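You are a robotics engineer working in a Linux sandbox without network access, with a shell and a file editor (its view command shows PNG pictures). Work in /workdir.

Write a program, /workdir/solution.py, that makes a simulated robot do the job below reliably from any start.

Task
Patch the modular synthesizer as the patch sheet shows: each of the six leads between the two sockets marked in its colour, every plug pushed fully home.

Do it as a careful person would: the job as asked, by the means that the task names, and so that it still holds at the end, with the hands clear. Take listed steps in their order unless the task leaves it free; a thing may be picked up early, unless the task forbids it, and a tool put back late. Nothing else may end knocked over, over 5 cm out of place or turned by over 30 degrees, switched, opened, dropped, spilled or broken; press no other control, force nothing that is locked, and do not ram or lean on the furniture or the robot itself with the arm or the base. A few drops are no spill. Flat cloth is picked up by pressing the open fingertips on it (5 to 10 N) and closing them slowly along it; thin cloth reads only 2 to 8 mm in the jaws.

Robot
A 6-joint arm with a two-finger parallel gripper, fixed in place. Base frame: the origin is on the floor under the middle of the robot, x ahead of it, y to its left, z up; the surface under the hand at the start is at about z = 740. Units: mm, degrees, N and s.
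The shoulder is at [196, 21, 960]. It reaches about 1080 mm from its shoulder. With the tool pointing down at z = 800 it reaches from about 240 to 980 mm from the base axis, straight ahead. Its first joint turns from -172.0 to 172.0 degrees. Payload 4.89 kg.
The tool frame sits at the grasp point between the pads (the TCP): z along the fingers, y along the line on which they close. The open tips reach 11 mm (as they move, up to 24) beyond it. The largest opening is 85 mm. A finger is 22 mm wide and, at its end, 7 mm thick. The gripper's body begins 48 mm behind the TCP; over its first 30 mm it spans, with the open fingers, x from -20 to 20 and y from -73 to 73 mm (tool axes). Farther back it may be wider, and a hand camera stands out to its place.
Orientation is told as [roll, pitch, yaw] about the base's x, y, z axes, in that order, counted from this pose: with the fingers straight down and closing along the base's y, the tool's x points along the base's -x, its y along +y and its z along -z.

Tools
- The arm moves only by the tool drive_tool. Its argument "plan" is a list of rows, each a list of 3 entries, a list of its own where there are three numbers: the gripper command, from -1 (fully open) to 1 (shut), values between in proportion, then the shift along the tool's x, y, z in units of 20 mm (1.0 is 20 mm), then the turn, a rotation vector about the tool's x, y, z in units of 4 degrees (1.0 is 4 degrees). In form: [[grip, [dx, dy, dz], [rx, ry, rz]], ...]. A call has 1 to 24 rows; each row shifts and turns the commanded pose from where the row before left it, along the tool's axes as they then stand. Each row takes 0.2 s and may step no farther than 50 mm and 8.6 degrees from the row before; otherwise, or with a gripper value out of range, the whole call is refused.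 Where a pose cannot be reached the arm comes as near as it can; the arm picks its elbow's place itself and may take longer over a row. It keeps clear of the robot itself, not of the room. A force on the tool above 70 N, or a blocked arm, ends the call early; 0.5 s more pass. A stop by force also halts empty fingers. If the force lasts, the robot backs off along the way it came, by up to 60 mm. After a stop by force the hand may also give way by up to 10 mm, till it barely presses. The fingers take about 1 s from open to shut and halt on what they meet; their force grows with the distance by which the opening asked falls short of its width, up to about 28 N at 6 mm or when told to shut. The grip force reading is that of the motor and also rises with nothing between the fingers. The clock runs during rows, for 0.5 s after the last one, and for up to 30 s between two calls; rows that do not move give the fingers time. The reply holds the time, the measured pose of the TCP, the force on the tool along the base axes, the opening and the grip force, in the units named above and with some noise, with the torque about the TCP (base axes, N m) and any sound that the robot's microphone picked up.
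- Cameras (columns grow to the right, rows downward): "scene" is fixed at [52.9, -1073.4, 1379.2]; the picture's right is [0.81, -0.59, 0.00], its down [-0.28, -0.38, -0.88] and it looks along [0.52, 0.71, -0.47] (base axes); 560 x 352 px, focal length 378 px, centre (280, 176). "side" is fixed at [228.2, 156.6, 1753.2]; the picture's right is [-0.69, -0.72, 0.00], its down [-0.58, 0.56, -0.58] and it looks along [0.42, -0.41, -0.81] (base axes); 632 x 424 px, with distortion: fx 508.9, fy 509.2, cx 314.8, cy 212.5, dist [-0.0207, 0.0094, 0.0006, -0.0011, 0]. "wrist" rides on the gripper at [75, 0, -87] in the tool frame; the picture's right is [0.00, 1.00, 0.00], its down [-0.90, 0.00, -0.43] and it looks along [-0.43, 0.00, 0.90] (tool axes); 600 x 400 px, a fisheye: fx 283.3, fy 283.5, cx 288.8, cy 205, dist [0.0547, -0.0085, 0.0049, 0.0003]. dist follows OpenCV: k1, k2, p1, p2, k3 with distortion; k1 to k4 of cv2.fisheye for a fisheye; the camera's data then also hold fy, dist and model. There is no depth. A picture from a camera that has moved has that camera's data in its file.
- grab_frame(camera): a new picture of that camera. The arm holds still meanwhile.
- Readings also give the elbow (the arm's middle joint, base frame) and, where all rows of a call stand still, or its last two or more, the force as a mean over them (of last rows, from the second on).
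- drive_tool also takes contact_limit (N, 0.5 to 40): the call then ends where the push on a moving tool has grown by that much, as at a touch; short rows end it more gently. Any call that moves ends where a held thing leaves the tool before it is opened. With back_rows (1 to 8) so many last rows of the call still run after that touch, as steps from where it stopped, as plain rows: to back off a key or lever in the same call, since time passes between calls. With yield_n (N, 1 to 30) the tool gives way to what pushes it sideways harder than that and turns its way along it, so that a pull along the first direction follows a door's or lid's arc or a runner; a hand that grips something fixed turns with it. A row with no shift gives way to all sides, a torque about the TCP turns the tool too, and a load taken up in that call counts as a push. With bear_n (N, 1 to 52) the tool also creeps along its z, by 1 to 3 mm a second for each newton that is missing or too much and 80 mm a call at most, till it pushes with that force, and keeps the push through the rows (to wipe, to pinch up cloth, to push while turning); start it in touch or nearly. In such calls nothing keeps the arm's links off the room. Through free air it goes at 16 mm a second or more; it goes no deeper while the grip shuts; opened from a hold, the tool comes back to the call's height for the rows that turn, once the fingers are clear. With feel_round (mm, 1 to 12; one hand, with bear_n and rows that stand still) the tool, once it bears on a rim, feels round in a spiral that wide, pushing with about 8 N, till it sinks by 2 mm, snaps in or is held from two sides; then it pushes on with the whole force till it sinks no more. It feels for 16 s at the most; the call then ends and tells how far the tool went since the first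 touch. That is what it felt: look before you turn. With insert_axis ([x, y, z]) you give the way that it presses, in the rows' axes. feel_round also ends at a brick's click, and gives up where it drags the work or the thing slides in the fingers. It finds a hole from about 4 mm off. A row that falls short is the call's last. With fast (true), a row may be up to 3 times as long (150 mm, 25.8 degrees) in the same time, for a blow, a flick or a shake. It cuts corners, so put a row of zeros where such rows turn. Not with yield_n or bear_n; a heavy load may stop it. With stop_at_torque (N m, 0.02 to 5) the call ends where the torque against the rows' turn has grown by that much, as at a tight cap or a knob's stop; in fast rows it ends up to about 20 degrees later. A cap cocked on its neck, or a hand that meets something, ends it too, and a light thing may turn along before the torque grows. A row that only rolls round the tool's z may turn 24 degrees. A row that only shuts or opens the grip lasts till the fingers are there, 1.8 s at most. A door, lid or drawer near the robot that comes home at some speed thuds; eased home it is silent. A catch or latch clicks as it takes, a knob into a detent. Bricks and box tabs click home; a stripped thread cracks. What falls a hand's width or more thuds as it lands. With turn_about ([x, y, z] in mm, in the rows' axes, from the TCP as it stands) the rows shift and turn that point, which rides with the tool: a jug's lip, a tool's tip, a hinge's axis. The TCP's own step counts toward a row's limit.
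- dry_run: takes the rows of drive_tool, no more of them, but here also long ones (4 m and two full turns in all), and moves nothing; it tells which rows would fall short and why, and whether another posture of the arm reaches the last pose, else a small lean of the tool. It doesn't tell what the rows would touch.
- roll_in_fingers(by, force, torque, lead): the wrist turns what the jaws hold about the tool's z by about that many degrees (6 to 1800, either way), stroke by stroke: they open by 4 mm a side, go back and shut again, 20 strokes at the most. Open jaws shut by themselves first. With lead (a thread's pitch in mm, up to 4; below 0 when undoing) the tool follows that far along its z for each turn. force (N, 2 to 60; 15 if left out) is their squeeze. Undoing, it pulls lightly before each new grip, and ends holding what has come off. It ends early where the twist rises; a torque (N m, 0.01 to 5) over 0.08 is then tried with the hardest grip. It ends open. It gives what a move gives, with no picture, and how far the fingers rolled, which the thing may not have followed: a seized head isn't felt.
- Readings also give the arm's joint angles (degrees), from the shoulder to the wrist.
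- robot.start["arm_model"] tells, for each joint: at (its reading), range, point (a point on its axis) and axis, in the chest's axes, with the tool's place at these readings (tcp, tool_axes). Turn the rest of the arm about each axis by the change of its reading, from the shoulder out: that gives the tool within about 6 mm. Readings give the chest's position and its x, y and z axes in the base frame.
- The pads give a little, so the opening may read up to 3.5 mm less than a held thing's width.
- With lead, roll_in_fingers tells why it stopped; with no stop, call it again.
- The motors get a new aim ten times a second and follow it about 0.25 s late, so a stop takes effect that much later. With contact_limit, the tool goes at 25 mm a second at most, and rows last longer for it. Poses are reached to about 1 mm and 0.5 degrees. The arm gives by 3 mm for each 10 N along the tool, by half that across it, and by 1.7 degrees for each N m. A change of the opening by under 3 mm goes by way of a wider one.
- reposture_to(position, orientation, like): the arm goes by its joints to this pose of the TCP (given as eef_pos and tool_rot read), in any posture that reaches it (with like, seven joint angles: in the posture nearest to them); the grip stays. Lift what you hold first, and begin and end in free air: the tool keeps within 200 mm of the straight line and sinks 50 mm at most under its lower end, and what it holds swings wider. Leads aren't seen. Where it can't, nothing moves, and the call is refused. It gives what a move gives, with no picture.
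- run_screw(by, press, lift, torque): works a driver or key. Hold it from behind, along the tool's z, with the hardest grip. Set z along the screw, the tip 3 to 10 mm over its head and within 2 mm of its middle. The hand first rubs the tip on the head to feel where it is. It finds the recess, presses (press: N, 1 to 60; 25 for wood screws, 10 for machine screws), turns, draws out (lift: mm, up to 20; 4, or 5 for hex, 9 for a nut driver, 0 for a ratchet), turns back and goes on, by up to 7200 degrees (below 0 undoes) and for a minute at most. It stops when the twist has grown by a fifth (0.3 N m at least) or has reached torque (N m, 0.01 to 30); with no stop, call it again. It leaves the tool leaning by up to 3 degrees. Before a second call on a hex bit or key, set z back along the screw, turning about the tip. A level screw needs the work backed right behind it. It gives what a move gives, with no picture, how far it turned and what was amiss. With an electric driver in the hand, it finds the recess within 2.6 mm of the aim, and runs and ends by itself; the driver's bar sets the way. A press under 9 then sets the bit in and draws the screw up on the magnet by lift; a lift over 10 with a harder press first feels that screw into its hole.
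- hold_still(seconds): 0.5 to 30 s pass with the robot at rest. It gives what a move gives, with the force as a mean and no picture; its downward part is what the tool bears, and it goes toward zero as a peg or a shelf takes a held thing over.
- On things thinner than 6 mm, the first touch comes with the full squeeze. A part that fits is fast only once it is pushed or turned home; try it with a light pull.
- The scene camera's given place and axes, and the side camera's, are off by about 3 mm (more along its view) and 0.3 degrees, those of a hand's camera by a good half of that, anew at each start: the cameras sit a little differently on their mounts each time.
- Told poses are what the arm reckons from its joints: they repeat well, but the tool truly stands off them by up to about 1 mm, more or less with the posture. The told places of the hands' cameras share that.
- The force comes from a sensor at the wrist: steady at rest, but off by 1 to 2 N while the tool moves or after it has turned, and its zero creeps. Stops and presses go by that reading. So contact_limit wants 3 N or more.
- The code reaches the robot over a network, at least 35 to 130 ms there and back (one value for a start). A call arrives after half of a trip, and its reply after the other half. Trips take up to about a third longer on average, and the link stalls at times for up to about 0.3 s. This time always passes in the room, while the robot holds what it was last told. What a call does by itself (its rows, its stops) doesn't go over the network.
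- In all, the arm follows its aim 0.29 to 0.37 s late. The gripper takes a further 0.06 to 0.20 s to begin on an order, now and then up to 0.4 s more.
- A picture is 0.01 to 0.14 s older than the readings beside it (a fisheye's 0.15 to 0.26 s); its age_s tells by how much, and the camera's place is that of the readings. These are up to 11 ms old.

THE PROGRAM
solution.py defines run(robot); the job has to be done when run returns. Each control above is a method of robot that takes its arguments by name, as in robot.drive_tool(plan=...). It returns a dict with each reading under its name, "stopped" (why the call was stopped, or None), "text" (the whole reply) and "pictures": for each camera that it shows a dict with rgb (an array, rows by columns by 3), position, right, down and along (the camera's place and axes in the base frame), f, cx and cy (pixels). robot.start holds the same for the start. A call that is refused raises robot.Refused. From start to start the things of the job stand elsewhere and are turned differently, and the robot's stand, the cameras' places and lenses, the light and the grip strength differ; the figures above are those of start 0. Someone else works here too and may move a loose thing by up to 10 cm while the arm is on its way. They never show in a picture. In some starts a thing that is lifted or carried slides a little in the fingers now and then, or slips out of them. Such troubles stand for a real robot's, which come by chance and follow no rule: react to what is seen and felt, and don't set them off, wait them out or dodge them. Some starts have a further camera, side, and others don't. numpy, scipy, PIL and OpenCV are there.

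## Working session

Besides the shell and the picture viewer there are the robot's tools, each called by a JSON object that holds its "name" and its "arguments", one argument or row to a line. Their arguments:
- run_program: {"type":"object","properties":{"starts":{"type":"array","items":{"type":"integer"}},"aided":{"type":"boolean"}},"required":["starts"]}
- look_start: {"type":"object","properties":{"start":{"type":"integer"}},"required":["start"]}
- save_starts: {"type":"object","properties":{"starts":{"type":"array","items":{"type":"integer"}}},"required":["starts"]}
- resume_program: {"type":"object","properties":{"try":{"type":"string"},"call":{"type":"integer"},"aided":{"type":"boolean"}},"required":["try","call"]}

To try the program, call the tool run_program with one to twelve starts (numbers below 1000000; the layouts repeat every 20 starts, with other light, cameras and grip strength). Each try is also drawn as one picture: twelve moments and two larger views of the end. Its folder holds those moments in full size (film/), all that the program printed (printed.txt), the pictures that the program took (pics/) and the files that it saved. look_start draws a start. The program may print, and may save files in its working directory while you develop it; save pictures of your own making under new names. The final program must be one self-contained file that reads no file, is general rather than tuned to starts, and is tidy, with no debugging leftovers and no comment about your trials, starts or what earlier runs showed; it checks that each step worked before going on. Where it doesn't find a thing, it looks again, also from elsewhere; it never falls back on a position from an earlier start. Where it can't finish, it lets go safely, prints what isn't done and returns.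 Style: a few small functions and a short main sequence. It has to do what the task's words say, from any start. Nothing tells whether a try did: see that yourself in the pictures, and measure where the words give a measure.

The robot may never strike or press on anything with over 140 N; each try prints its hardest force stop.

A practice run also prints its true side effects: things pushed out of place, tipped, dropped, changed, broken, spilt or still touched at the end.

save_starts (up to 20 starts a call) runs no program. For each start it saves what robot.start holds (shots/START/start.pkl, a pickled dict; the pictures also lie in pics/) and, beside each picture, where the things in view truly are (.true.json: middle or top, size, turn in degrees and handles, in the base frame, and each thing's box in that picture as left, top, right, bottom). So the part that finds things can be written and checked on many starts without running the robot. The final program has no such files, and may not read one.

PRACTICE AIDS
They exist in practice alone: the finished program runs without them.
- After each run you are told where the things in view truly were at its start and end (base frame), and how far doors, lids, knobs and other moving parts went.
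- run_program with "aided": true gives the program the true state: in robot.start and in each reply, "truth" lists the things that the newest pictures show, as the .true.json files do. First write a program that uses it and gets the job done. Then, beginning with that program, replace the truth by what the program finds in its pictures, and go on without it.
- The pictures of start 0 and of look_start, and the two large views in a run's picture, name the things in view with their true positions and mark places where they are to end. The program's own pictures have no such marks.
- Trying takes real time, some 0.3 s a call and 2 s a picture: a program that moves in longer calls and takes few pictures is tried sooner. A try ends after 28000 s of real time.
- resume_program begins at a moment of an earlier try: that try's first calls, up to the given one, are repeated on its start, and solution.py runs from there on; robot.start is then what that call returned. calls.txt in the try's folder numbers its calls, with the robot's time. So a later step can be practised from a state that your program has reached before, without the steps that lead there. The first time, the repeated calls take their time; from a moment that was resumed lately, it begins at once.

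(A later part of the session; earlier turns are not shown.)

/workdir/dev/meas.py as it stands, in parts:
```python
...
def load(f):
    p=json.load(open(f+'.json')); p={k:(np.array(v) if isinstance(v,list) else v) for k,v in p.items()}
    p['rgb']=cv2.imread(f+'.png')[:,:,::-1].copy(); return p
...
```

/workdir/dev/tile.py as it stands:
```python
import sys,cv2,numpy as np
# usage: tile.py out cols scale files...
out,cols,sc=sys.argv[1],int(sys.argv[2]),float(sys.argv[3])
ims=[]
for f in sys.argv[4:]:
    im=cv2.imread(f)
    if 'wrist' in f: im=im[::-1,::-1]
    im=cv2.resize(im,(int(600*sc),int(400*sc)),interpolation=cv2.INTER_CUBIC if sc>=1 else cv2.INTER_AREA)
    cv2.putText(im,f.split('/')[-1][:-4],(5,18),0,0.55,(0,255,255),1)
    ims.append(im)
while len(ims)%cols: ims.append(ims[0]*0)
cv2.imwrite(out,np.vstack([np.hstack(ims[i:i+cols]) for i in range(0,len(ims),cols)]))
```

```bash
cd /workdir; cat runs/004_start6/printed.txt | sed 's/None//; s/\.0,/,/g; s/, /,/g'; P=runs/004_start6/pics; python3 dev/tile.py tmp/a.png 3 1 $(ls $P/*.png | grep -v 000_ | head -9)
```

```text
above 4.1 [776,51.5,837.0] [-0.1,-35.1,6.9] F [0.9,-0.4,0.7] T [0,0.05,0.02] 25.2 0.1  [([793,94,746.0],-83,90),([798,54,746.0],-83,90)] ['chest axes: [[1,0,0.0],[0,1,0.0],[0,0,1.0]]']
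above 5.4 [776.1,51.5,778.0] [-0.1,-35.2,6.9] F [0.9,0.3,1.3] T [-0.08,0.1,-0.04] 25.2 0.0  [([793,94,746.0],-83,90),([798,54,746.0],-83,90)] []
down 2 [776.4  51.3 769. ] 6.9 [776.1,51.3,769.4] [-0.1,-35.1,6.9] F [0.8,0.2,1.0] T [-0.06,0.07,-0.02] 25.2 0.0  [([793,94,746.0],-83,90),([798,54,746.0],-83,90)] ['chest axes: [[1,0,0.0],[0,1,0.0],[0,0,1.0]]']
down 0 [776.4  51.3 767. ] 8.3 [776.1,51.4,767.4] [-0.1,-35.1,6.9] F [0.4,0.4,1.2] T [-0.1,0.04,-0.03] 25.2 0.0  [([793,94,746.0],-83,90),([798,54,746.0],-83,90)] ['chest axes: [[1,0,0.0],[0,1,0.0],[0,0,1.0]]']
down -1 [776.4  51.3 766. ] 9.6 [776,51.6,766.2] [-0.1,-35.1,6.9] F [0.2,0.4,1.2] T [-0.1,0.01,-0.04] 25.2 0.1  [([793,94,746.0],-83,90),([798,54,746.0],-83,90)] ['chest axes: [[1,0,0.0],[0,1,0.0],[0,0,1.0]]']
down -2 [776.4  51.3 765. ] 11.0 [776,51.6,766.0] [-0.1,-35.2,6.9] F [1,0.1,3.4] T [-0.04,0.01,-0.02] 25.2 0.0  [([793,94,746.0],-83,90),([798,54,746.0],-83,90)] ['chest axes: [[1,0,0.0001],[0,1,0.0],[-0.0001,0,1.0]]']
down -3 [776.4  51.3 764. ] 12.4 [776,51.6,766.0] [-0.1,-35.3,6.9] F [0.8,0.5,5.8] T [-0.07,0.06,-0.02] 25.2 0.0  [([793,94,746.0],-83,90),([798,54,746.0],-83,90)] ['chest axes: [[1,0,0.0001],[0,1,0.0],[-0.0001,0,1.0]]']
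down -4 [776.4  51.3 763. ] 13.8 [776,51.6,766.0] [-0.1,-35.4,6.9] F [-0.3,0.7,7.7] T [-0.06,-0.02,-0.05] 25.2 0.1  [([793,94,746.0],-83,90),([798,54,746.0],-83,90)] ['chest axes: [[1,0,0.0002],[0,1,0.0],[-0.0002,0,1.0]]']
down 0 [776.4  51.3 767. ] 15.1 [775.9,51.5,766.9] [-0.1,-35.1,6.9] F [0.5,0.2,0.6] T [-0.06,-0.01,-0.03] 25.2 0.0  [([793,94,746.0],-83,90),([798,54,746.0],-83,90)] ['chest axes: [[1,0,0.0],[0,1,0.0],[0,0,1.0]]']
grip 16.5 [775.9,51.5,767.0] [-0.1,-35.1,6.9] F [0.7,0.1,0.3] T [-0.05,-0.01,0.0] 12.7 25.8  [([793,94,746.0],-83,90),([798,54,746.0],-83,90)] ['chest axes: [[1,0,0.0],[0,1,0.0],[0,0,1.0]]']
[-12.95345837  -0.09954683  34.16060742]
lift 18.5 [775.3,52.2,807.5] [-0.1,-35.1,6.9] F [0.2,-0.7,-0.3] T [0.05,-0.1,0.03] 12.7 25.8  [([793,95,746.0],-83,90),([797,54,787.0],-83,90)] ['chest axes: [[1,0,0.0],[0,1,0.0],[0,0,1.0]]']
pre 21.3 [806.5,-67.5,808.6] [0.1,-35,0.0] F [0.4,0.6,0.9] T [-0.11,0.04,-0.07] 12.7 25.7  [([794,96,746.0],-57,90),([828,-68,788.0],-90,90)] ['chest axes: [[1,0,0.0],[0,1,0.0],[0,0,1.0]]']
[806.79542862 -67.70045317 808.95293291]
in 30 22.9 [814.5,-67.5,809.5] [0.1,-35,0.0] F [0.2,-0.1,0.9] T [-0.03,0,0.01] 12.7 25.8  [([794,95,747.0],-53,90),([836,-68,789.0],-90,90)] []
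in 26 24.1 [817.9,-67.8,809.1] [0.1,-35,0.0] F [0,0.9,0.7] T [-0.13,-0.03,-0.09] 12.7 26.3  [([794,95,747.0],-52,90),([840,-68,789.0],-90,90)] []
in 22 25.3 [821.9,-67.8,808.9] [0,-34.9,-0.1] F [-0.7,-2.2,-0.2] T [0,0.01,-0.06] 12.7 25.8  [([794,95,747.0],-51,90),([844,-68,788.0],-90,90)] []
in 18 26.4 [825.3,-67.6,809.0] [0,-34.9,-0.1] F [-2.1,-1.2,0.8] T [-0.19,-0.06,-0.22] 12.7 25.8  [([794,95,747.0],-50,90),([847,-68,788.0],-90,90)] []
in 14 27.6 [828.7,-67.8,808.7] [0,-34.9,-0.1] F [-3.1,-0.7,1.5] T [-0.15,0.02,-0.13] 12.7 25.6  [([794,95,747.0],-49,90),([850,-68,788.0],-90,90)] []
in 10 28.8 [832.7,-67.7,808.8] [-0.1,-34.8,-0.1] F [-2.6,-1.8,1.0] T [-0.2,0.08,-0.24] 12.7 26.3  [([794,96,747.0],-48,90),([854,-68,788.0],-90,90)] []
in 6 29.9 [834.6,-67.7,808.8] [-0.1,-34.6,-0.1] F [-7.7,-2,1.4] T [-0.19,0.16,-0.19] 12.7 25.8  [([794,96,747.0],-48,90),([856,-68,788.0],-91,90)] []
in 4 30.9 [835.6,-67.5,808.9] [0,-34.4,-0.1] F [-11.6,-2.2,1.6] T [-0.1,0.23,-0.12] 12.7 26.2  [([794,96,747.0],-47,90),([857,-68,788.0],-91,90)] []
in 2 31.8 [839.1,-67.9,808.9] [0,-34.4,-0.1] F [-9,-2.4,0.4] T [-0.04,0.23,-0.07] 12.7 26.2  [([794,96,747.0],-46,90),([860,-68,788.0],-91,90)] []
in 0 32.8 [840.6,-67.6,808.8] [0,-34.4,-0.1] F [-9.2,-1.8,-1.3] T [-0.12,0.12,-0.12] 12.7 25.9  [([794,96,747.0],-46,90),([862,-68,788.0],-91,90)] []
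in -1 33.8 [841.5,-67.8,809.1] [0,-34.4,-0.1] F [-9.4,-1.6,-1.1] T [-0.08,0.08,-0.08] 12.7 25.6  [([794,96,747.0],-45,90),([863,-68,788.0],-91,90)] []
in -2 34.8 [842.4,-67.7,809.1] [0,-34.4,-0.1] F [-9.1,-1.9,-0.7] T [-0.07,0.12,-0.08] 12.7 25.6  [([794,96,747.0],-45,90),([864,-68,788.0],-91,90)] []
in -3 35.8 [843.3,-67.8,808.7] [0,-34.6,0.0] F [-9.1,-1.6,0.5] T [-0.11,0.05,-0.11] 12.7 26.0  [([794,96,747.0],-45,90),([865,-68,788.0],-91,90)] []
in -4 36.7 [844.8,-68,808.9] [0,-34.5,0.0] F [-9.1,-1.1,0.7] T [-0.16,0.07,-0.13] 12.7 26.1  [([794,96,747.0],-44,90),([866,-68,788.0],-91,90)] ['heard: snap']
in -5 37.7 [845.5,-67.9,808.9] [0,-34.4,-0.1] F [-9,-1.2,-0.4] T [-0.16,0.16,-0.14] 12.7 25.9  [([794,96,747.0],-44,90),([867,-68,788.0],-91,90)] []
in -6 38.7 [845.7,-67.9,808.9] [0,-34.5,0.0] F [-11.7,-1.3,1.3] T [-0.13,0.14,-0.09] 12.7 25.0  [([794,96,747.0],-44,90),([867,-68,788.0],-91,90)] []
in -7 39.6 [845.8,-67.9,808.8] [0,-34.2,0.0] F [-17,-2,1.7] T [-0.13,0.13,-0.1] 12.7 25.6  [([794,96,747.0],-44,90),([867,-68,788.0],-91,90)] []
in -8 40.6 [845.9,-67.9,808.8] [0,-34.2,0.0] F [-17,-1.8,0.8] T [-0.16,0.05,-0.11] 12.7 25.6  [([794,96,747.0],-44,90),([867,-68,788.0],-91,90)] []
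relax 42.0 [845.7,-67.8,808.7] [-0.1,-34.7,0.0] F [-2.6,-3.6,-0.8] T [-0.16,0,-0.13] 12.7 25.7  [([794,96,747.0],-44,90),([867,-68,788.0],-91,90)] ['chest axes: [[1,0,0.0],[0,1,0.0001],[0,-0.0001,1.0]]']
out 2 42.9 [845.6,-67.8,808.7] [-0.1,-34.9,0.0] F [2.3,-3.7,-1.2] T [-0.11,-0.1,-0.11] 12.7 26.2  [([794,96,747.0],-44,90),([867,-68,788.0],-91,90)] []
out 2 43.9 [845,-67.9,808.6] [-0.1,-35.4,0.0] F [8.6,-2,-0.4] T [-0.13,-0.2,-0.14] 12.7 25.3  [([794,96,747.0],-44,90),([867,-68,788.0],-91,90)] []
out 2 44.8 [843.8,-67.7,809.1] [-0.1,-35.4,0.0] F [10.1,-2.3,-1.6] T [-0.1,-0.19,-0.11] 12.7 25.9  [([794,96,747.0],-44,90),([866,-68,788.0],-91,89)] []
out 2 45.8 [842.2,-67.7,809.1] [-0.1,-35.5,0.1] F [10.3,-1.2,-1.3] T [-0.11,-0.17,-0.11] 12.7 25.9  [([794,95,747.0],-42,90),([864,-68,788.0],-90,89)] []
out 3 46.7 [838.9,-67.7,809.0] [-0.1,-35.5,0.0] F [11.2,-1.9,0.1] T [-0.16,-0.08,-0.16] 12.7 26.0  [([794,95,747.0],-42,90),([861,-68,788.0],-91,89)] []
out 4 47.9 [832.9,-67.7,809.1] [-0.1,-35.3,0.0] F [4.5,-2.6,1.1] T [0,-0.01,-0.08] 12.7 25.4  [([794,95,747.0],-42,90),([855,-68,788.0],-91,89)] []
out 5 49.1 [827.9,-67.8,809.2] [0,-35.2,0.0] F [3.5,-1,0.9] T [-0.07,-0.06,-0.1] 12.7 25.7  [([794,95,747.0],-42,90),([850,-68,788.0],-91,89)] []
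out 6 50.2 [821.3,-67.6,809.5] [0,-35,0.0] F [0.6,-0.5,0.7] T [-0.01,0,-0.02] 12.7 25.8  [([794,95,747.0],-42,90),([843,-68,788.0],-91,89)] ['heard: pop']
out 8 51.6 [813.4,-67.6,808.9] [0.1,-35,0.0] F [1,0.5,1.4] T [-0.08,0.13,-0.04] 12.7 25.6  [([794,95,747.0],-42,90),([835,-68,788.0],-90,89)] []
out 10 53.1 [803,-67.2,808.8] [0.1,-35,0.1] F [0.6,0.6,1.0] T [-0.1,0.05,-0.06] 12.7 26.3  [([794,94,747.0],-45,90),([825,-67,788.0],-90,89)] []
far 55.8 [763.2,-167.7,849.2] [0.1,-35,0.0] F [0.7,-0.4,0.7] T [0.01,0.04,0.02] 12.7 25.9  [([763,44,747.0],-42,90),([785,-168,828.0],-90,89)] ['chest axes: [[1,0,0.0],[0,1,0.0],[0,0,1.0]]']
far 57.8 [763,-227.7,848.8] [0,-35,0.0] F [0.8,0.4,0.8] T [-0.08,0.07,-0.05] 12.7 25.4  [([743,-18,747.0],-35,90),([785,-228,828.0],-90,89)] ['chest axes: [[1,0,0.0],[0,1,0.0],[0,0,1.0]]']
far 59.8 [763.2,-287.5,848.8] [0,-35,0.0] F [1,0.3,0.5] T [-0.06,0.08,-0.04] 12.7 26.1  [([731,-64,747.0],-30,90),([785,-288,828.0],-90,89)] ['chest axes: [[1,0,0.0],[0,1,0.0],[0,0,1.0]]']
far 63.7 [729.8,-59.6,800.8] [0.1,-35,0.1] F [0.9,-0.7,1.1] T [0.05,0.1,0.05] 12.7 25.8  [([750,-62,747.0],-93,90),([752,-60,780.0],-90,89)] ['chest axes: [[1,0,0.0],[0,1,0.0],[0,0,1.0]]']
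far 69.8 [679.9,-29.6,901.3] [-0.1,-0.1,0.2] F [0,-0.2,0.2] T [0,0,-0.01] 25.5 0.1  [([750,-65,747.0],-94,90),([748,-40,747.0],-70,86)] ['chest axes: [[1,0,0.0],[0,1,0.0],[0,0,1.0]]']
59.186479330062866
```

View /workdir/tmp/a.png

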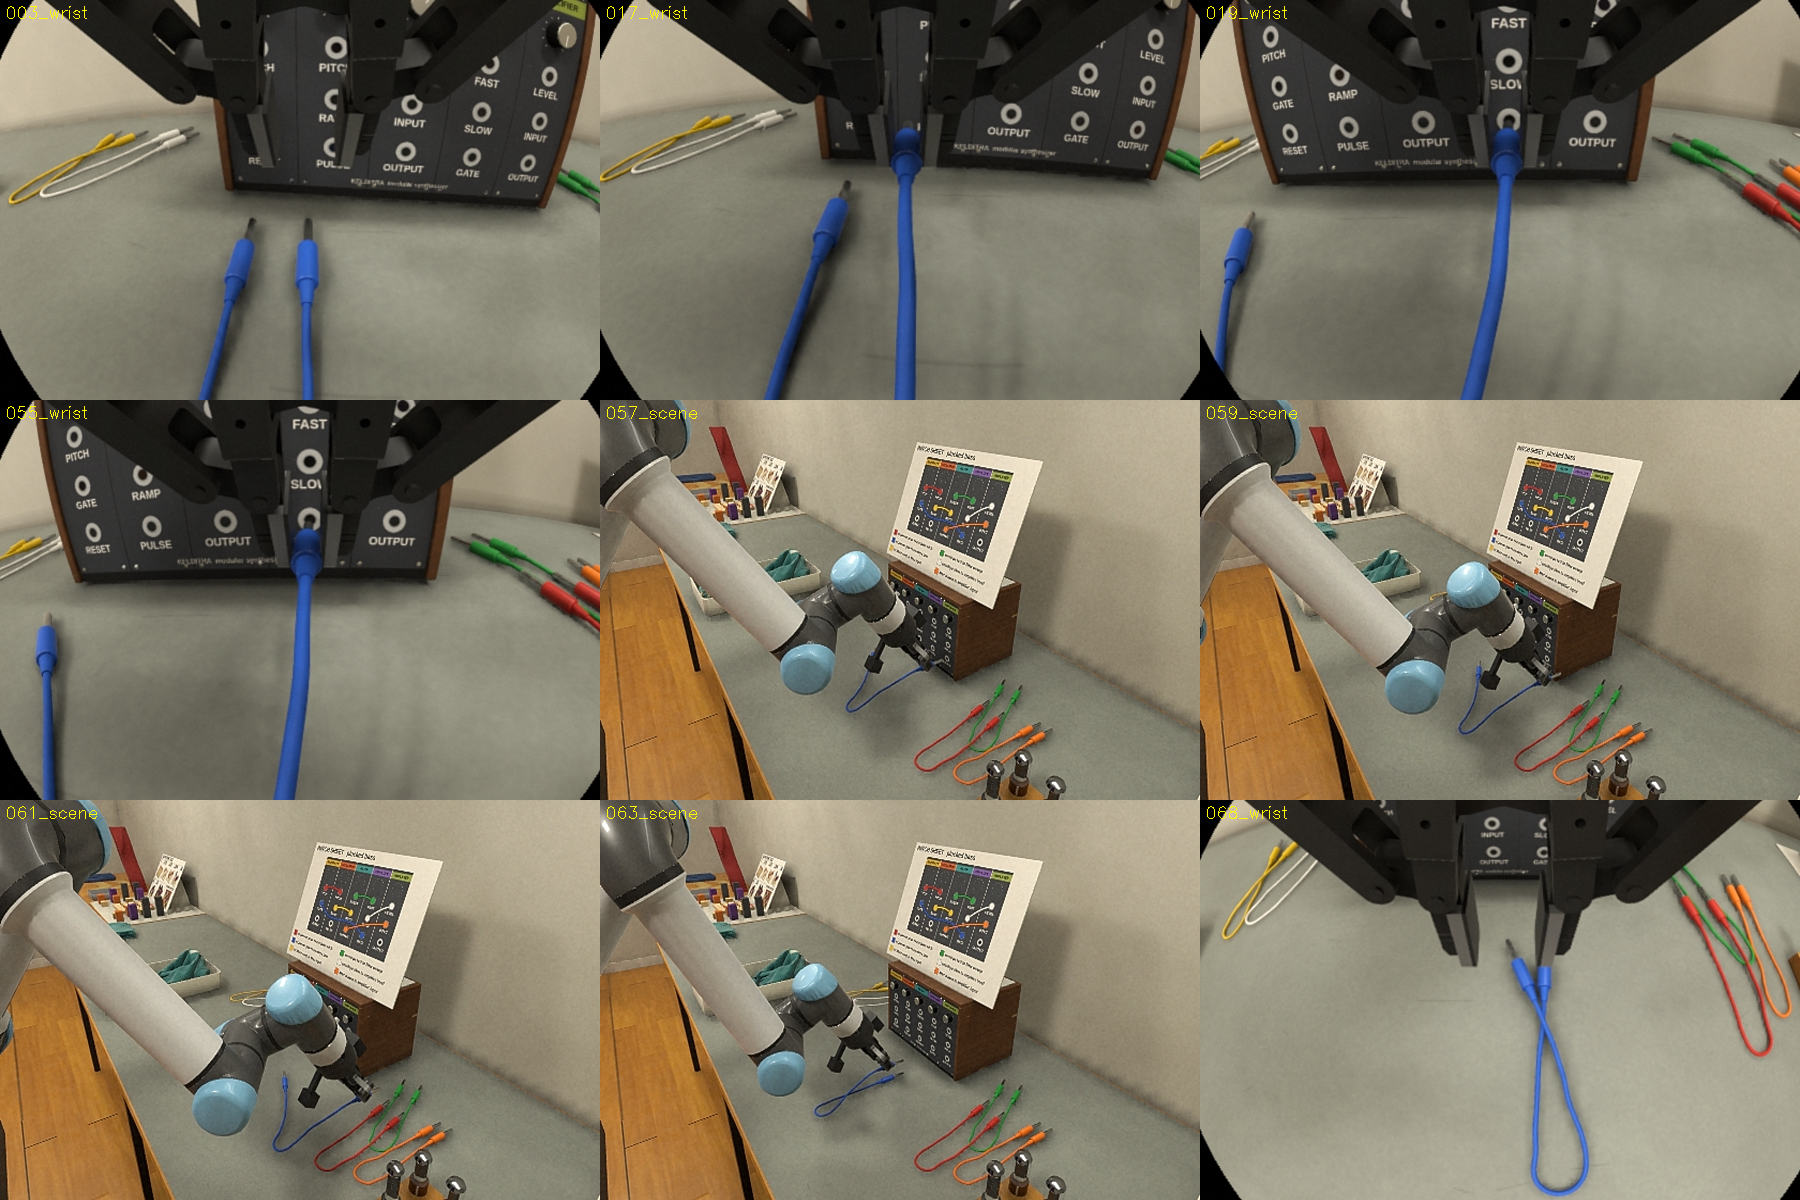

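```bash
cd /workdir
cat > dev/core.py <<'E'
"""Patch the modular synthesizer as its patch sheet shows.

Work is planned in the bench frame: origin on the table under the middle of the
panel, x into the panel, y to the left, z up.  Units are mm, degrees and N.
"""
import cv2
import numpy as np
from scipy.optimize import least_squares
from scipy.spatial.transform import Rotation

SOCKETS = np.array([[0, 112 - 56 * col, 122 - 37 * row]
                    for row in range(3) for col in range(5)], float)
STILL = [[0, 0, 0], [0, 0, 0]]


class Trouble(Exception):
    """A step did not work."""


# ---------------------------------------------------------------- geometry

def frame(position=(0, 0, 0), heading=0, pitch=0):
    """A pose whose x axis has this heading and rises by this pitch."""
    pose = np.eye(4)
    pose[:3, :3] = Rotation.from_euler("yz", [-pitch, heading], degrees=True).as_matrix()
    pose[:3, 3] = position
    return pose


def hand(position, heading=0, tilt=0):
    """A tool pose with the fingers down, tilted forward along the heading."""
    return frame(position, heading, tilt) @ np.diag([-1.0, 1, -1, 1])


def screw(values):
    """The pose of a shift and a rotation vector."""
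    pose = frame(values[:3])
    pose[:3, :3] = Rotation.from_rotvec(values[3:], degrees=True).as_matrix()
    return pose


def carry(pose, points):
    return np.asarray(points, float) @ pose[:3, :3].T + pose[:3, 3]


def shifted(pose, x=0, y=0, z=0):
    return frame((x, y, z)) @ pose


def lattice(origin, down, right, rows, cols):
    """Points origin + row * down + col * right."""
    return (np.asarray(origin, float) + np.multiply.outer(rows, down)[:, None]
            + np.multiply.outer(cols, right)[None])


class View:
    """A picture of the hand's fisheye camera, with the camera's pose."""

    def __init__(self, picture):
        self.rgb = picture["rgb"].astype(np.float32)
        self.focal = np.array([picture["f"], picture["fy"]])
        self.centre = np.array([picture["cx"], picture["cy"]])
        self.lens = np.r_[picture["dist"][::-1], 1]
        self.told = frame(picture["position"])
        self.told[:3, :3] = np.transpose([picture[k] for k in ("right", "down", "along")])
        self.pose = self.told

    def project(self, points):
        local = carry(np.linalg.inv(self.pose), points)
        radius = np.hypot(local[..., :1], local[..., 1:2]) + 1e-9
        angle = np.arctan2(radius, local[..., 2:])
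        bent = angle * np.polyval(self.lens, angle ** 2)
        return self.centre + self.focal * local[..., :2] * bent / radius

    def sample(self, image, points):
        pixels = self.project(points).astype(np.float32)
        return cv2.remap(image, pixels, None, cv2.INTER_LINEAR)


# --------------------------------------------------------------------- arm

class Arm:
    """Moves the tool and takes pictures, in the bench frame once that is known."""

    def __init__(self, robot):
        self.robot, self.reply = robot, robot.start
        self.bench, self.mount = np.eye(4), np.eye(4)
        self.goal = self.pose
        self.command = -1.0

    @property
    def pose(self):
        pose = frame(self.reply["eef_pos"])
        pose[:3, :3] = Rotation.from_euler("xyz", self.reply["tool_rot"], degrees=True).as_matrix()
        return np.linalg.inv(self.bench) @ pose @ hand((0, 0, 0))

    def move(self, *poses, step=45, rest=0, **options):
        """Go through the poses in straight lines; tell whether the way was free."""
        rows = []
        for pose in poses:
            change = np.linalg.inv(self.goal) @ pose
            turn = Rotation.from_matrix(change[:3, :3]).as_rotvec(degrees=True)
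            count = int(max(np.linalg.norm(change[:3, 3]) / step, np.linalg.norm(turn) / 8)) + 1
            for i in range(count):
                shift = Rotation.from_rotvec(-turn * i / count, degrees=True).apply(change[:3, 3])
                rows.append([self.command, (shift / count / 20).tolist(), (turn / count / 4).tolist()])
            self.goal = pose
        rows += [[self.command, *STILL]] * rest
        for first in range(0, len(rows), 24):
            self.reply = self.robot.drive_tool(plan=rows[first:first + 24], **options)
            if self.reply["stopped"]:
                self.goal = self.pose
                return False
        return True

    def grip(self, width):
        self.command = float(np.clip(1 - width / 42.5, -1, 1))
        self.move(rest=1)

    def look(self):
        view = View(self.robot.grab_frame(camera="wrist")["pictures"]["wrist"])
        view.pose = np.linalg.inv(self.bench) @ view.told @ self.mount
        return view

    def set_bench(self, bench):
        self.goal = np.linalg.inv(bench) @ self.bench @ self.goal
        self.bench = bench


# ------------------------------------------------------------------- panel

def guess_panel(view, table):
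    """The pose at which the grid of sockets best covers bright spots on dark ground."""
    grey = cv2.GaussianBlur(view.rgb.min(2), (0, 0), 1.3) / np.median(view.rgb)
    ground = cv2.morphologyEx(grey, cv2.MORPH_OPEN, np.ones((13, 13)))
    spots = np.minimum(grey - ground, 0.35) * (ground < 0.65)
    steps = np.arange(-1000, 1000, 3.0)
    eye = view.pose[:3, 3]
    columns = sum(view.sample(spots, lattice((*eye[:2], table + z), (1, 0, 0), (0, 1, 0), steps, steps))
                  for z in SOCKETS[::5, 2])
    cells = np.argwhere(columns > 0.4 * columns.max())
    best = -np.inf, None
    for heading in range(0, 360, 2):
        ahead, left = frame(heading=heading)[:2, :2].T

        def at(y):
            index = np.rint(cells + left * y / 3).astype(int).clip(0, len(steps) - 1)
            return columns[index[:, 0], index[:, 1]]

        marks = np.array([at(y) - (at(y - 17) + at(y + 17)) / 2 for y in SOCKETS[:5, 1]])
        score = (marks.mean(0) + marks.min(0)) * (steps[cells] @ ahead > 0)
        if score.max() > best[0]:
            best = score.max(), frame((*eye[:2] + steps[cells[score.argmax()]], table), heading)
    return best[1]


def find_rings(view, reach):
    """The sockets whose rings show within reach of their places, and their pixels."""
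    steps = np.arange(-10, 10.1, 0.5)
    radius = np.hypot(*np.meshgrid(steps, steps))
    blur = max(1.0, np.linalg.norm(view.pose[:3, 3]) / 200)
    ring = cv2.GaussianBlur(np.float32((radius > 3.7) & (radius < 8)), (0, 0), blur)
    steps = np.arange(-10 - reach, 10.1 + reach, 0.5)
    sockets, places = [], []
    for socket in SOCKETS:
        patch = view.sample(view.rgb, lattice(socket, (0, 0, 1), (0, 1, 0), steps, steps))
        match = cv2.matchTemplate(patch.mean(2), ring, cv2.TM_CCOEFF_NORMED)
        _, score, _, (i, j) = cv2.minMaxLoc(match)
        if score > 0.85 and 0 < min(i, j) and max(i, j) < 4 * reach:
            y, z = [k + (a - c) / (a - 2 * b + c) / 2
                    for k, (a, b, c) in ((i, match[j, i - 1:i + 2]), (j, match[j - 1:j + 2, i]))]
            sockets.append(socket)
            places.append(socket + (0, y / 2 - reach, z / 2 - reach))
    return np.reshape(sockets, (-1, 3)), view.project(np.reshape(places, (-1, 3)))


def fit_bench(arm, sightings):
    """Fit the bench frame and the camera's seat on its mount to all rings seen."""
    def poses(x):
        return arm.bench @ frame(x[:3], x[3]), screw(x[4:])

    def misfit(x):
        bench, mount = poses(x)
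        errors = [x[4:7] / 4, x[7:] * 2.5]
        for view, sockets, pixels in sightings:
            view.pose = np.linalg.inv(bench) @ view.told @ mount
            errors.append((view.project(sockets) - pixels).ravel())
        return np.concatenate(errors)

    bench, arm.mount = poses(least_squares(misfit, np.zeros(10), loss="soft_l1").x)
    arm.set_bench(bench)


def locate_panel(arm):
    """Look round for the panel, then measure it from several sides."""
    bearing = np.degrees(np.arctan2(arm.goal[1, 3], arm.goal[0, 3]))
    for turn in (0, 25, -25, 60, -60):
        arm.move(frame(heading=bearing + turn) @ hand((500, 0, 1080), 0, 42), rest=3)
        view = arm.look()
        bench = guess_panel(view, 740)
        view.pose = np.linalg.inv(bench) @ view.told
        sightings = [(view, *find_rings(view, 10))]
        if len(sightings[0][1]) >= 9:
            break
    else:
        raise Trouble("the synthesizer's panel was not found")
    arm.set_bench(bench)
    fit_bench(arm, sightings)
    for pose in (hand((-90, 0, 260), 0, 8), hand((-80, -80, 150), 25, 35),
                 hand((-60, 0, 130), 0, 50), hand((-80, 80, 150), -25, 35)):
        arm.move(pose, rest=3)
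        view = arm.look()
        sightings.append((view, *find_rings(view, 10)))
        fit_bench(arm, sightings)
    return sightings
E
cat > dev/dbg.py <<'E'


# ======== debug tail
import pickle, time
class Spy:
    def __init__(s, robot):
        s.r = robot; s.start = robot.start; s.Refused = robot.Refused; s.n = 0; s.arm = None; s.last = robot.start
    def drive_tool(s, **k):
        s.n += 1; s.last = r = s.r.drive_tool(**k)
        extra = [l for l in r['text'].split('\n') if l.split(':')[0] not in r or l.startswith('heard')]
        if extra: print(f'  [{s.n}] t={r["t"]}', [e[:90] for e in extra], r['wrist_force'])
        return r
    def grab_frame(s, **k):
        s.n += 1; r = s.r.grab_frame(**k); s.frame = r
        p = {a: b for a, b in r['pictures'][k['camera']].items()}
        pickle.dump(dict(pic=p, truth=r.get('truth'), bench=s.arm.bench, mount=s.arm.mount, reply={a: b for a, b in s.last.items() if a not in ('pictures', 'truth')}, tag=getattr(s, 'tag', None)), open(f'v{s.n:03d}.pkl', 'wb'))
        return r
    def __getattr__(s, name):
        f = getattr(s.r, name)
        def g(**k):
            s.n += 1; return f(**k)
        return g
    tag = None
E
cat dev/core.py dev/dbg.py > solution.py; cat >> solution.py <<'E'
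def run(robot):
    robot = Spy(robot); arm = robot.arm = Arm(robot)
    S = locate_panel(arm)
    print(arm.bench[:3,3].round(1), np.degrees(np.arctan2(arm.bench[1,0],arm.bench[0,0])).round(2), arm.mount[:3,3].round(1), [(len(s), (v.project(s)-p).std().round(2).item()) for v,s,p in S])
    for p in (hand((-120,290,330)), hand((-110,0,480),0,50), hand((-120,0,330)), hand((-120,-290,330))):
        arm.move(p, rest=2); arm.look()
E
python3 - <<'E'
import sys,pickle,time; sys.path.insert(0,'dev')
from core import *
for f in ('00_over','01_sheet'):
    v=View(pickle.load(open(f'runs/002_start6/{f}.pkl','rb'))['pictures']['wrist'])
    t=time.time(); b=guess_panel(v,740); print(b[:3].round(2),time.time()-t)
    v.pose=np.linalg.inv(b)@v.told; print(len(find_rings(v,10)[0]))
for s in range(20):
    m=pickle.load(open(f'shots/{s}/start.pkl','rb'))['arm_model']; P=np.array(m['point']+[m['tcp']])
    if s%6==0: print(P[0],np.linalg.norm(np.diff(P,axis=0),axis=1).round(1))
E
```

```text
[[  1.    0.    0.  872.7]
 [  0.    1.    0.  -15. ]
 [  0.    0.    1.  740. ]] 0.2988770008087158
15
[[  1.    0.    0.  883.1]
 [  0.    1.    0.  -11.4]
 [  0.    0.    1.  740. ]] 0.20650434494018555
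15
[60.  0.  0.] [138.    0.  444.8 392.  127.  141.4 142.1]
[60.  0.  0.] [138.    0.  444.7 392.  127.  141.5 142. ]
[60.  0.  0.] [138.    0.  444.7 392.  127.1 141.4 142.1]
[60.  0.  0.] [137.9   0.  444.7 392.  127.  141.5 142. ]
```

{"name": "run_program", "arguments": {
  "starts": [0,3,14],
  "aided": true
}}

```text
start 0: the program ran to its end; ended at 24 s after 18 calls; force stops 0; side effects: none; picture: runs/005_start0/film.png
truly, at the start (base frame, mm): red patch lead middle [684.0, -678.0, 743.0]; red plug middle [769.0, -584.0, 746.0], turned -51.0 degrees; red plug middle [794.0, -615.0, 746.0], turned -51.0 degrees; blue patch lead middle [565.0, -110.0, 743.0]; blue plug middle [690.0, -90.0, 746.0], turned -90.0 degrees; blue plug middle [690.0, -130.0, 746.0], turned -90.0 degrees; yellow patch lead middle [718.0, -30.0, 747.0]; yellow plug middle [832.0, 22.0, 746.0], turned -75.0 degrees; yellow plug middle [843.0, -17.0, 746.0], turned -75.0 degrees; green patch lead middle [548.0, -525.0, 743.0]; green plug middle [669.0, -492.0, 746.0], turned -84.0 degrees; green plug middle [673.0, -532.0, 746.0], turned -84.0 degrees; white patch lead middle [540.0, -4.0, 743.0]; white plug middle [666.0, -2.0, 746.0], turned -98.0 degrees; white plug middle [660.0, -42.0, 746.0], turned -98.0 degrees; orange patch lead middle [515.0, -708.0, 743.0]
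truly, at the end (base frame, mm): red patch lead middle [684.0, -678.0, 743.0]; red plug middle [769.0, -584.0, 746.0], turned -51.0 degrees; red plug middle [794.0, -615.0, 746.0], turned -51.0 degrees; blue patch lead middle [565.0, -110.0, 743.0]; blue plug middle [690.0, -90.0, 746.0], turned -90.0 degrees; blue plug middle [690.0, -130.0, 746.0], turned -90.0 degrees; yellow patch lead middle [718.0, -30.0, 747.0]; yellow plug middle [832.0, 22.0, 746.0], turned -75.0 degrees; yellow plug middle [843.0, -17.0, 746.0], turned -75.0 degrees; green patch lead middle [548.0, -525.0, 743.0]; green plug middle [669.0, -492.0, 746.0], turned -84.0 degrees; green plug middle [673.0, -532.0, 746.0], turned -84.0 degrees; white patch lead middle [540.0, -4.0, 743.0]; white plug middle [666.0, -2.0, 746.0], turned -98.0 degrees; white plug middle [660.0, -42.0, 746.0], turned -98.0 degrees; orange patch lead middle [515.0, -708.0, 743.0]
[ 626.2 -315.6  739.4] 3.66 [-0.5 -1.2 -2.9] [(12, 0.07), (15, 0.17), (11, 0.13), (13, 0.13), (11, 0.07)]

start 3: the program ran to its end; ended at 22 s after 18 calls; force stops 0; side effects: none; picture: runs/005_start3/film.png
truly, at the start (base frame, mm): red patch lead middle [694.0, -357.0, 743.0]; red plug middle [815.0, -319.0, 746.0], turned -82.0 degrees; red plug middle [820.0, -358.0, 746.0], turned -82.0 degrees; blue patch lead middle [539.0, 158.0, 743.0]; blue plug middle [666.0, 162.0, 746.0], turned -97.0 degrees; blue plug middle [661.0, 122.0, 746.0], turned -97.0 degrees; yellow patch lead middle [466.0, 245.0, 743.0]; yellow plug middle [591.0, 263.0, 746.0], turned -91.0 degrees; yellow plug middle [590.0, 223.0, 746.0], turned -91.0 degrees; green patch lead middle [606.0, -265.0, 743.0]; green plug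 middle [730.0, -243.0, 746.0], turned -89.0 degrees; green plug middle [731.0, -283.0, 746.0], turned -89.0 degrees; white patch lead middle [714.0, 272.0, 743.0]; white plug middle [831.0, 224.0, 746.0], turned -121.0 degrees; white plug middle [810.0, 190.0, 746.0], turned -121.0 degrees; orange patch lead middle [585.0, -417.0, 743.0]
truly, at the end (base frame, mm): red patch lead middle [694.0, -357.0, 743.0]; red plug middle [815.0, -319.0, 746.0], turned -82.0 degrees; red plug middle [820.0, -358.0, 746.0], turned -82.0 degrees; blue patch lead middle [539.0, 158.0, 743.0]; blue plug middle [666.0, 162.0, 746.0], turned -97.0 degrees; blue plug middle [661.0, 122.0, 746.0], turned -97.0 degrees; yellow patch lead middle [466.0, 245.0, 743.0]; yellow plug middle [591.0, 263.0, 746.0], turned -91.0 degrees; yellow plug middle [590.0, 223.0, 746.0], turned -91.0 degrees; green patch lead middle [606.0, -265.0, 743.0]; green plug middle [730.0, -243.0, 746.0], turned -89.0 degrees; green plug middle [731.0, -283.0, 746.0], turned -89.0 degrees; white patch lead middle [714.0, 272.0, 743.0]; white plug middle [831.0, 224.0, 746.0], turned -121.0 degrees; white plug middle [810.0, 190.0, 746.0], turned -121.0 degrees; orange patch lead middle [585.0, -417.0, 743.0]
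[649.5 -59.7 739.2] -1.74 [ 1.  -1.8  1. ] [(15, 0.04), (15, 0.22), (12, 0.2), (14, 0.13), (12, 0.22)]

start 14: the program ran to its end; ended at 25 s after 18 calls; force stops 0; side effects: none; picture: runs/005_start14/film.png
truly, at the start (base frame, mm): red patch lead middle [544.0, 541.0, 745.0]; red plug middle [507.0, 658.0, 746.0], turned 5.0 degrees; red plug middle [558.0, 672.0, 747.0], turned -3.0 degrees; blue patch lead middle [52.0, 442.0, 743.0]; blue plug middle [51.0, 569.0, 747.0], turned -8.0 degrees; blue plug middle [91.0, 563.0, 746.0], turned -8.0 degrees; yellow patch lead middle [50.0, 661.0, 743.0]; yellow plug middle [30.0, 785.0, 746.0], turned 0.0 degrees; yellow plug middle [70.0, 785.0, 746.0], turned 0.0 degrees; green patch lead middle [467.0, 430.0, 743.0]; green plug middle [426.0, 550.0, 746.0], turned 10.0 degrees; green plug middle [466.0, 557.0, 746.0], turned 10.0 degrees; white patch lead middle [6.0, 581.0, 743.0]; white plug middle [-49.0, 692.0, 746.0], turned 21.0 degrees; white plug middle [-12.0, 707.0, 746.0], turned 21.0 degrees; orange patch lead middle [576.0, 596.0, 744.0]
truly, at the end (base frame, mm): red patch lead middle [544.0, 541.0, 745.0]; red plug middle [507.0, 658.0, 746.0], turned 5.0 degrees; red plug middle [558.0, 672.0, 747.0], turned -3.0 degrees; blue patch lead middle [52.0, 442.0, 743.0]; blue plug middle [51.0, 569.0, 747.0], turned -8.0 degrees; blue plug middle [91.0, 563.0, 746.0], turned -8.0 degrees; yellow patch lead middle [50.0, 661.0, 743.0]; yellow plug middle [30.0, 785.0, 746.0], turned 0.0 degrees; yellow plug middle [70.0, 785.0, 746.0], turned 0.0 degrees; green patch lead middle [467.0, 430.0, 743.0]; green plug middle [426.0, 550.0, 746.0], turned 10.0 degrees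; green plug middle [466.0, 557.0, 746.0], turned 10.0 degrees; white patch lead middle [6.0, 581.0, 743.0]; white plug middle [-49.0, 692.0, 746.0], turned 21.0 degrees; white plug middle [-12.0, 707.0, 746.0], turned 21.0 degrees; orange patch lead middle [576.0, 596.0, 744.0]
[252.9 636.7 739.7] 89.58 [-0.6  0.8  1.4] [(15, 0.07), (15, 0.14), (11, 0.07), (13, 0.09), (11, 0.05)]
```

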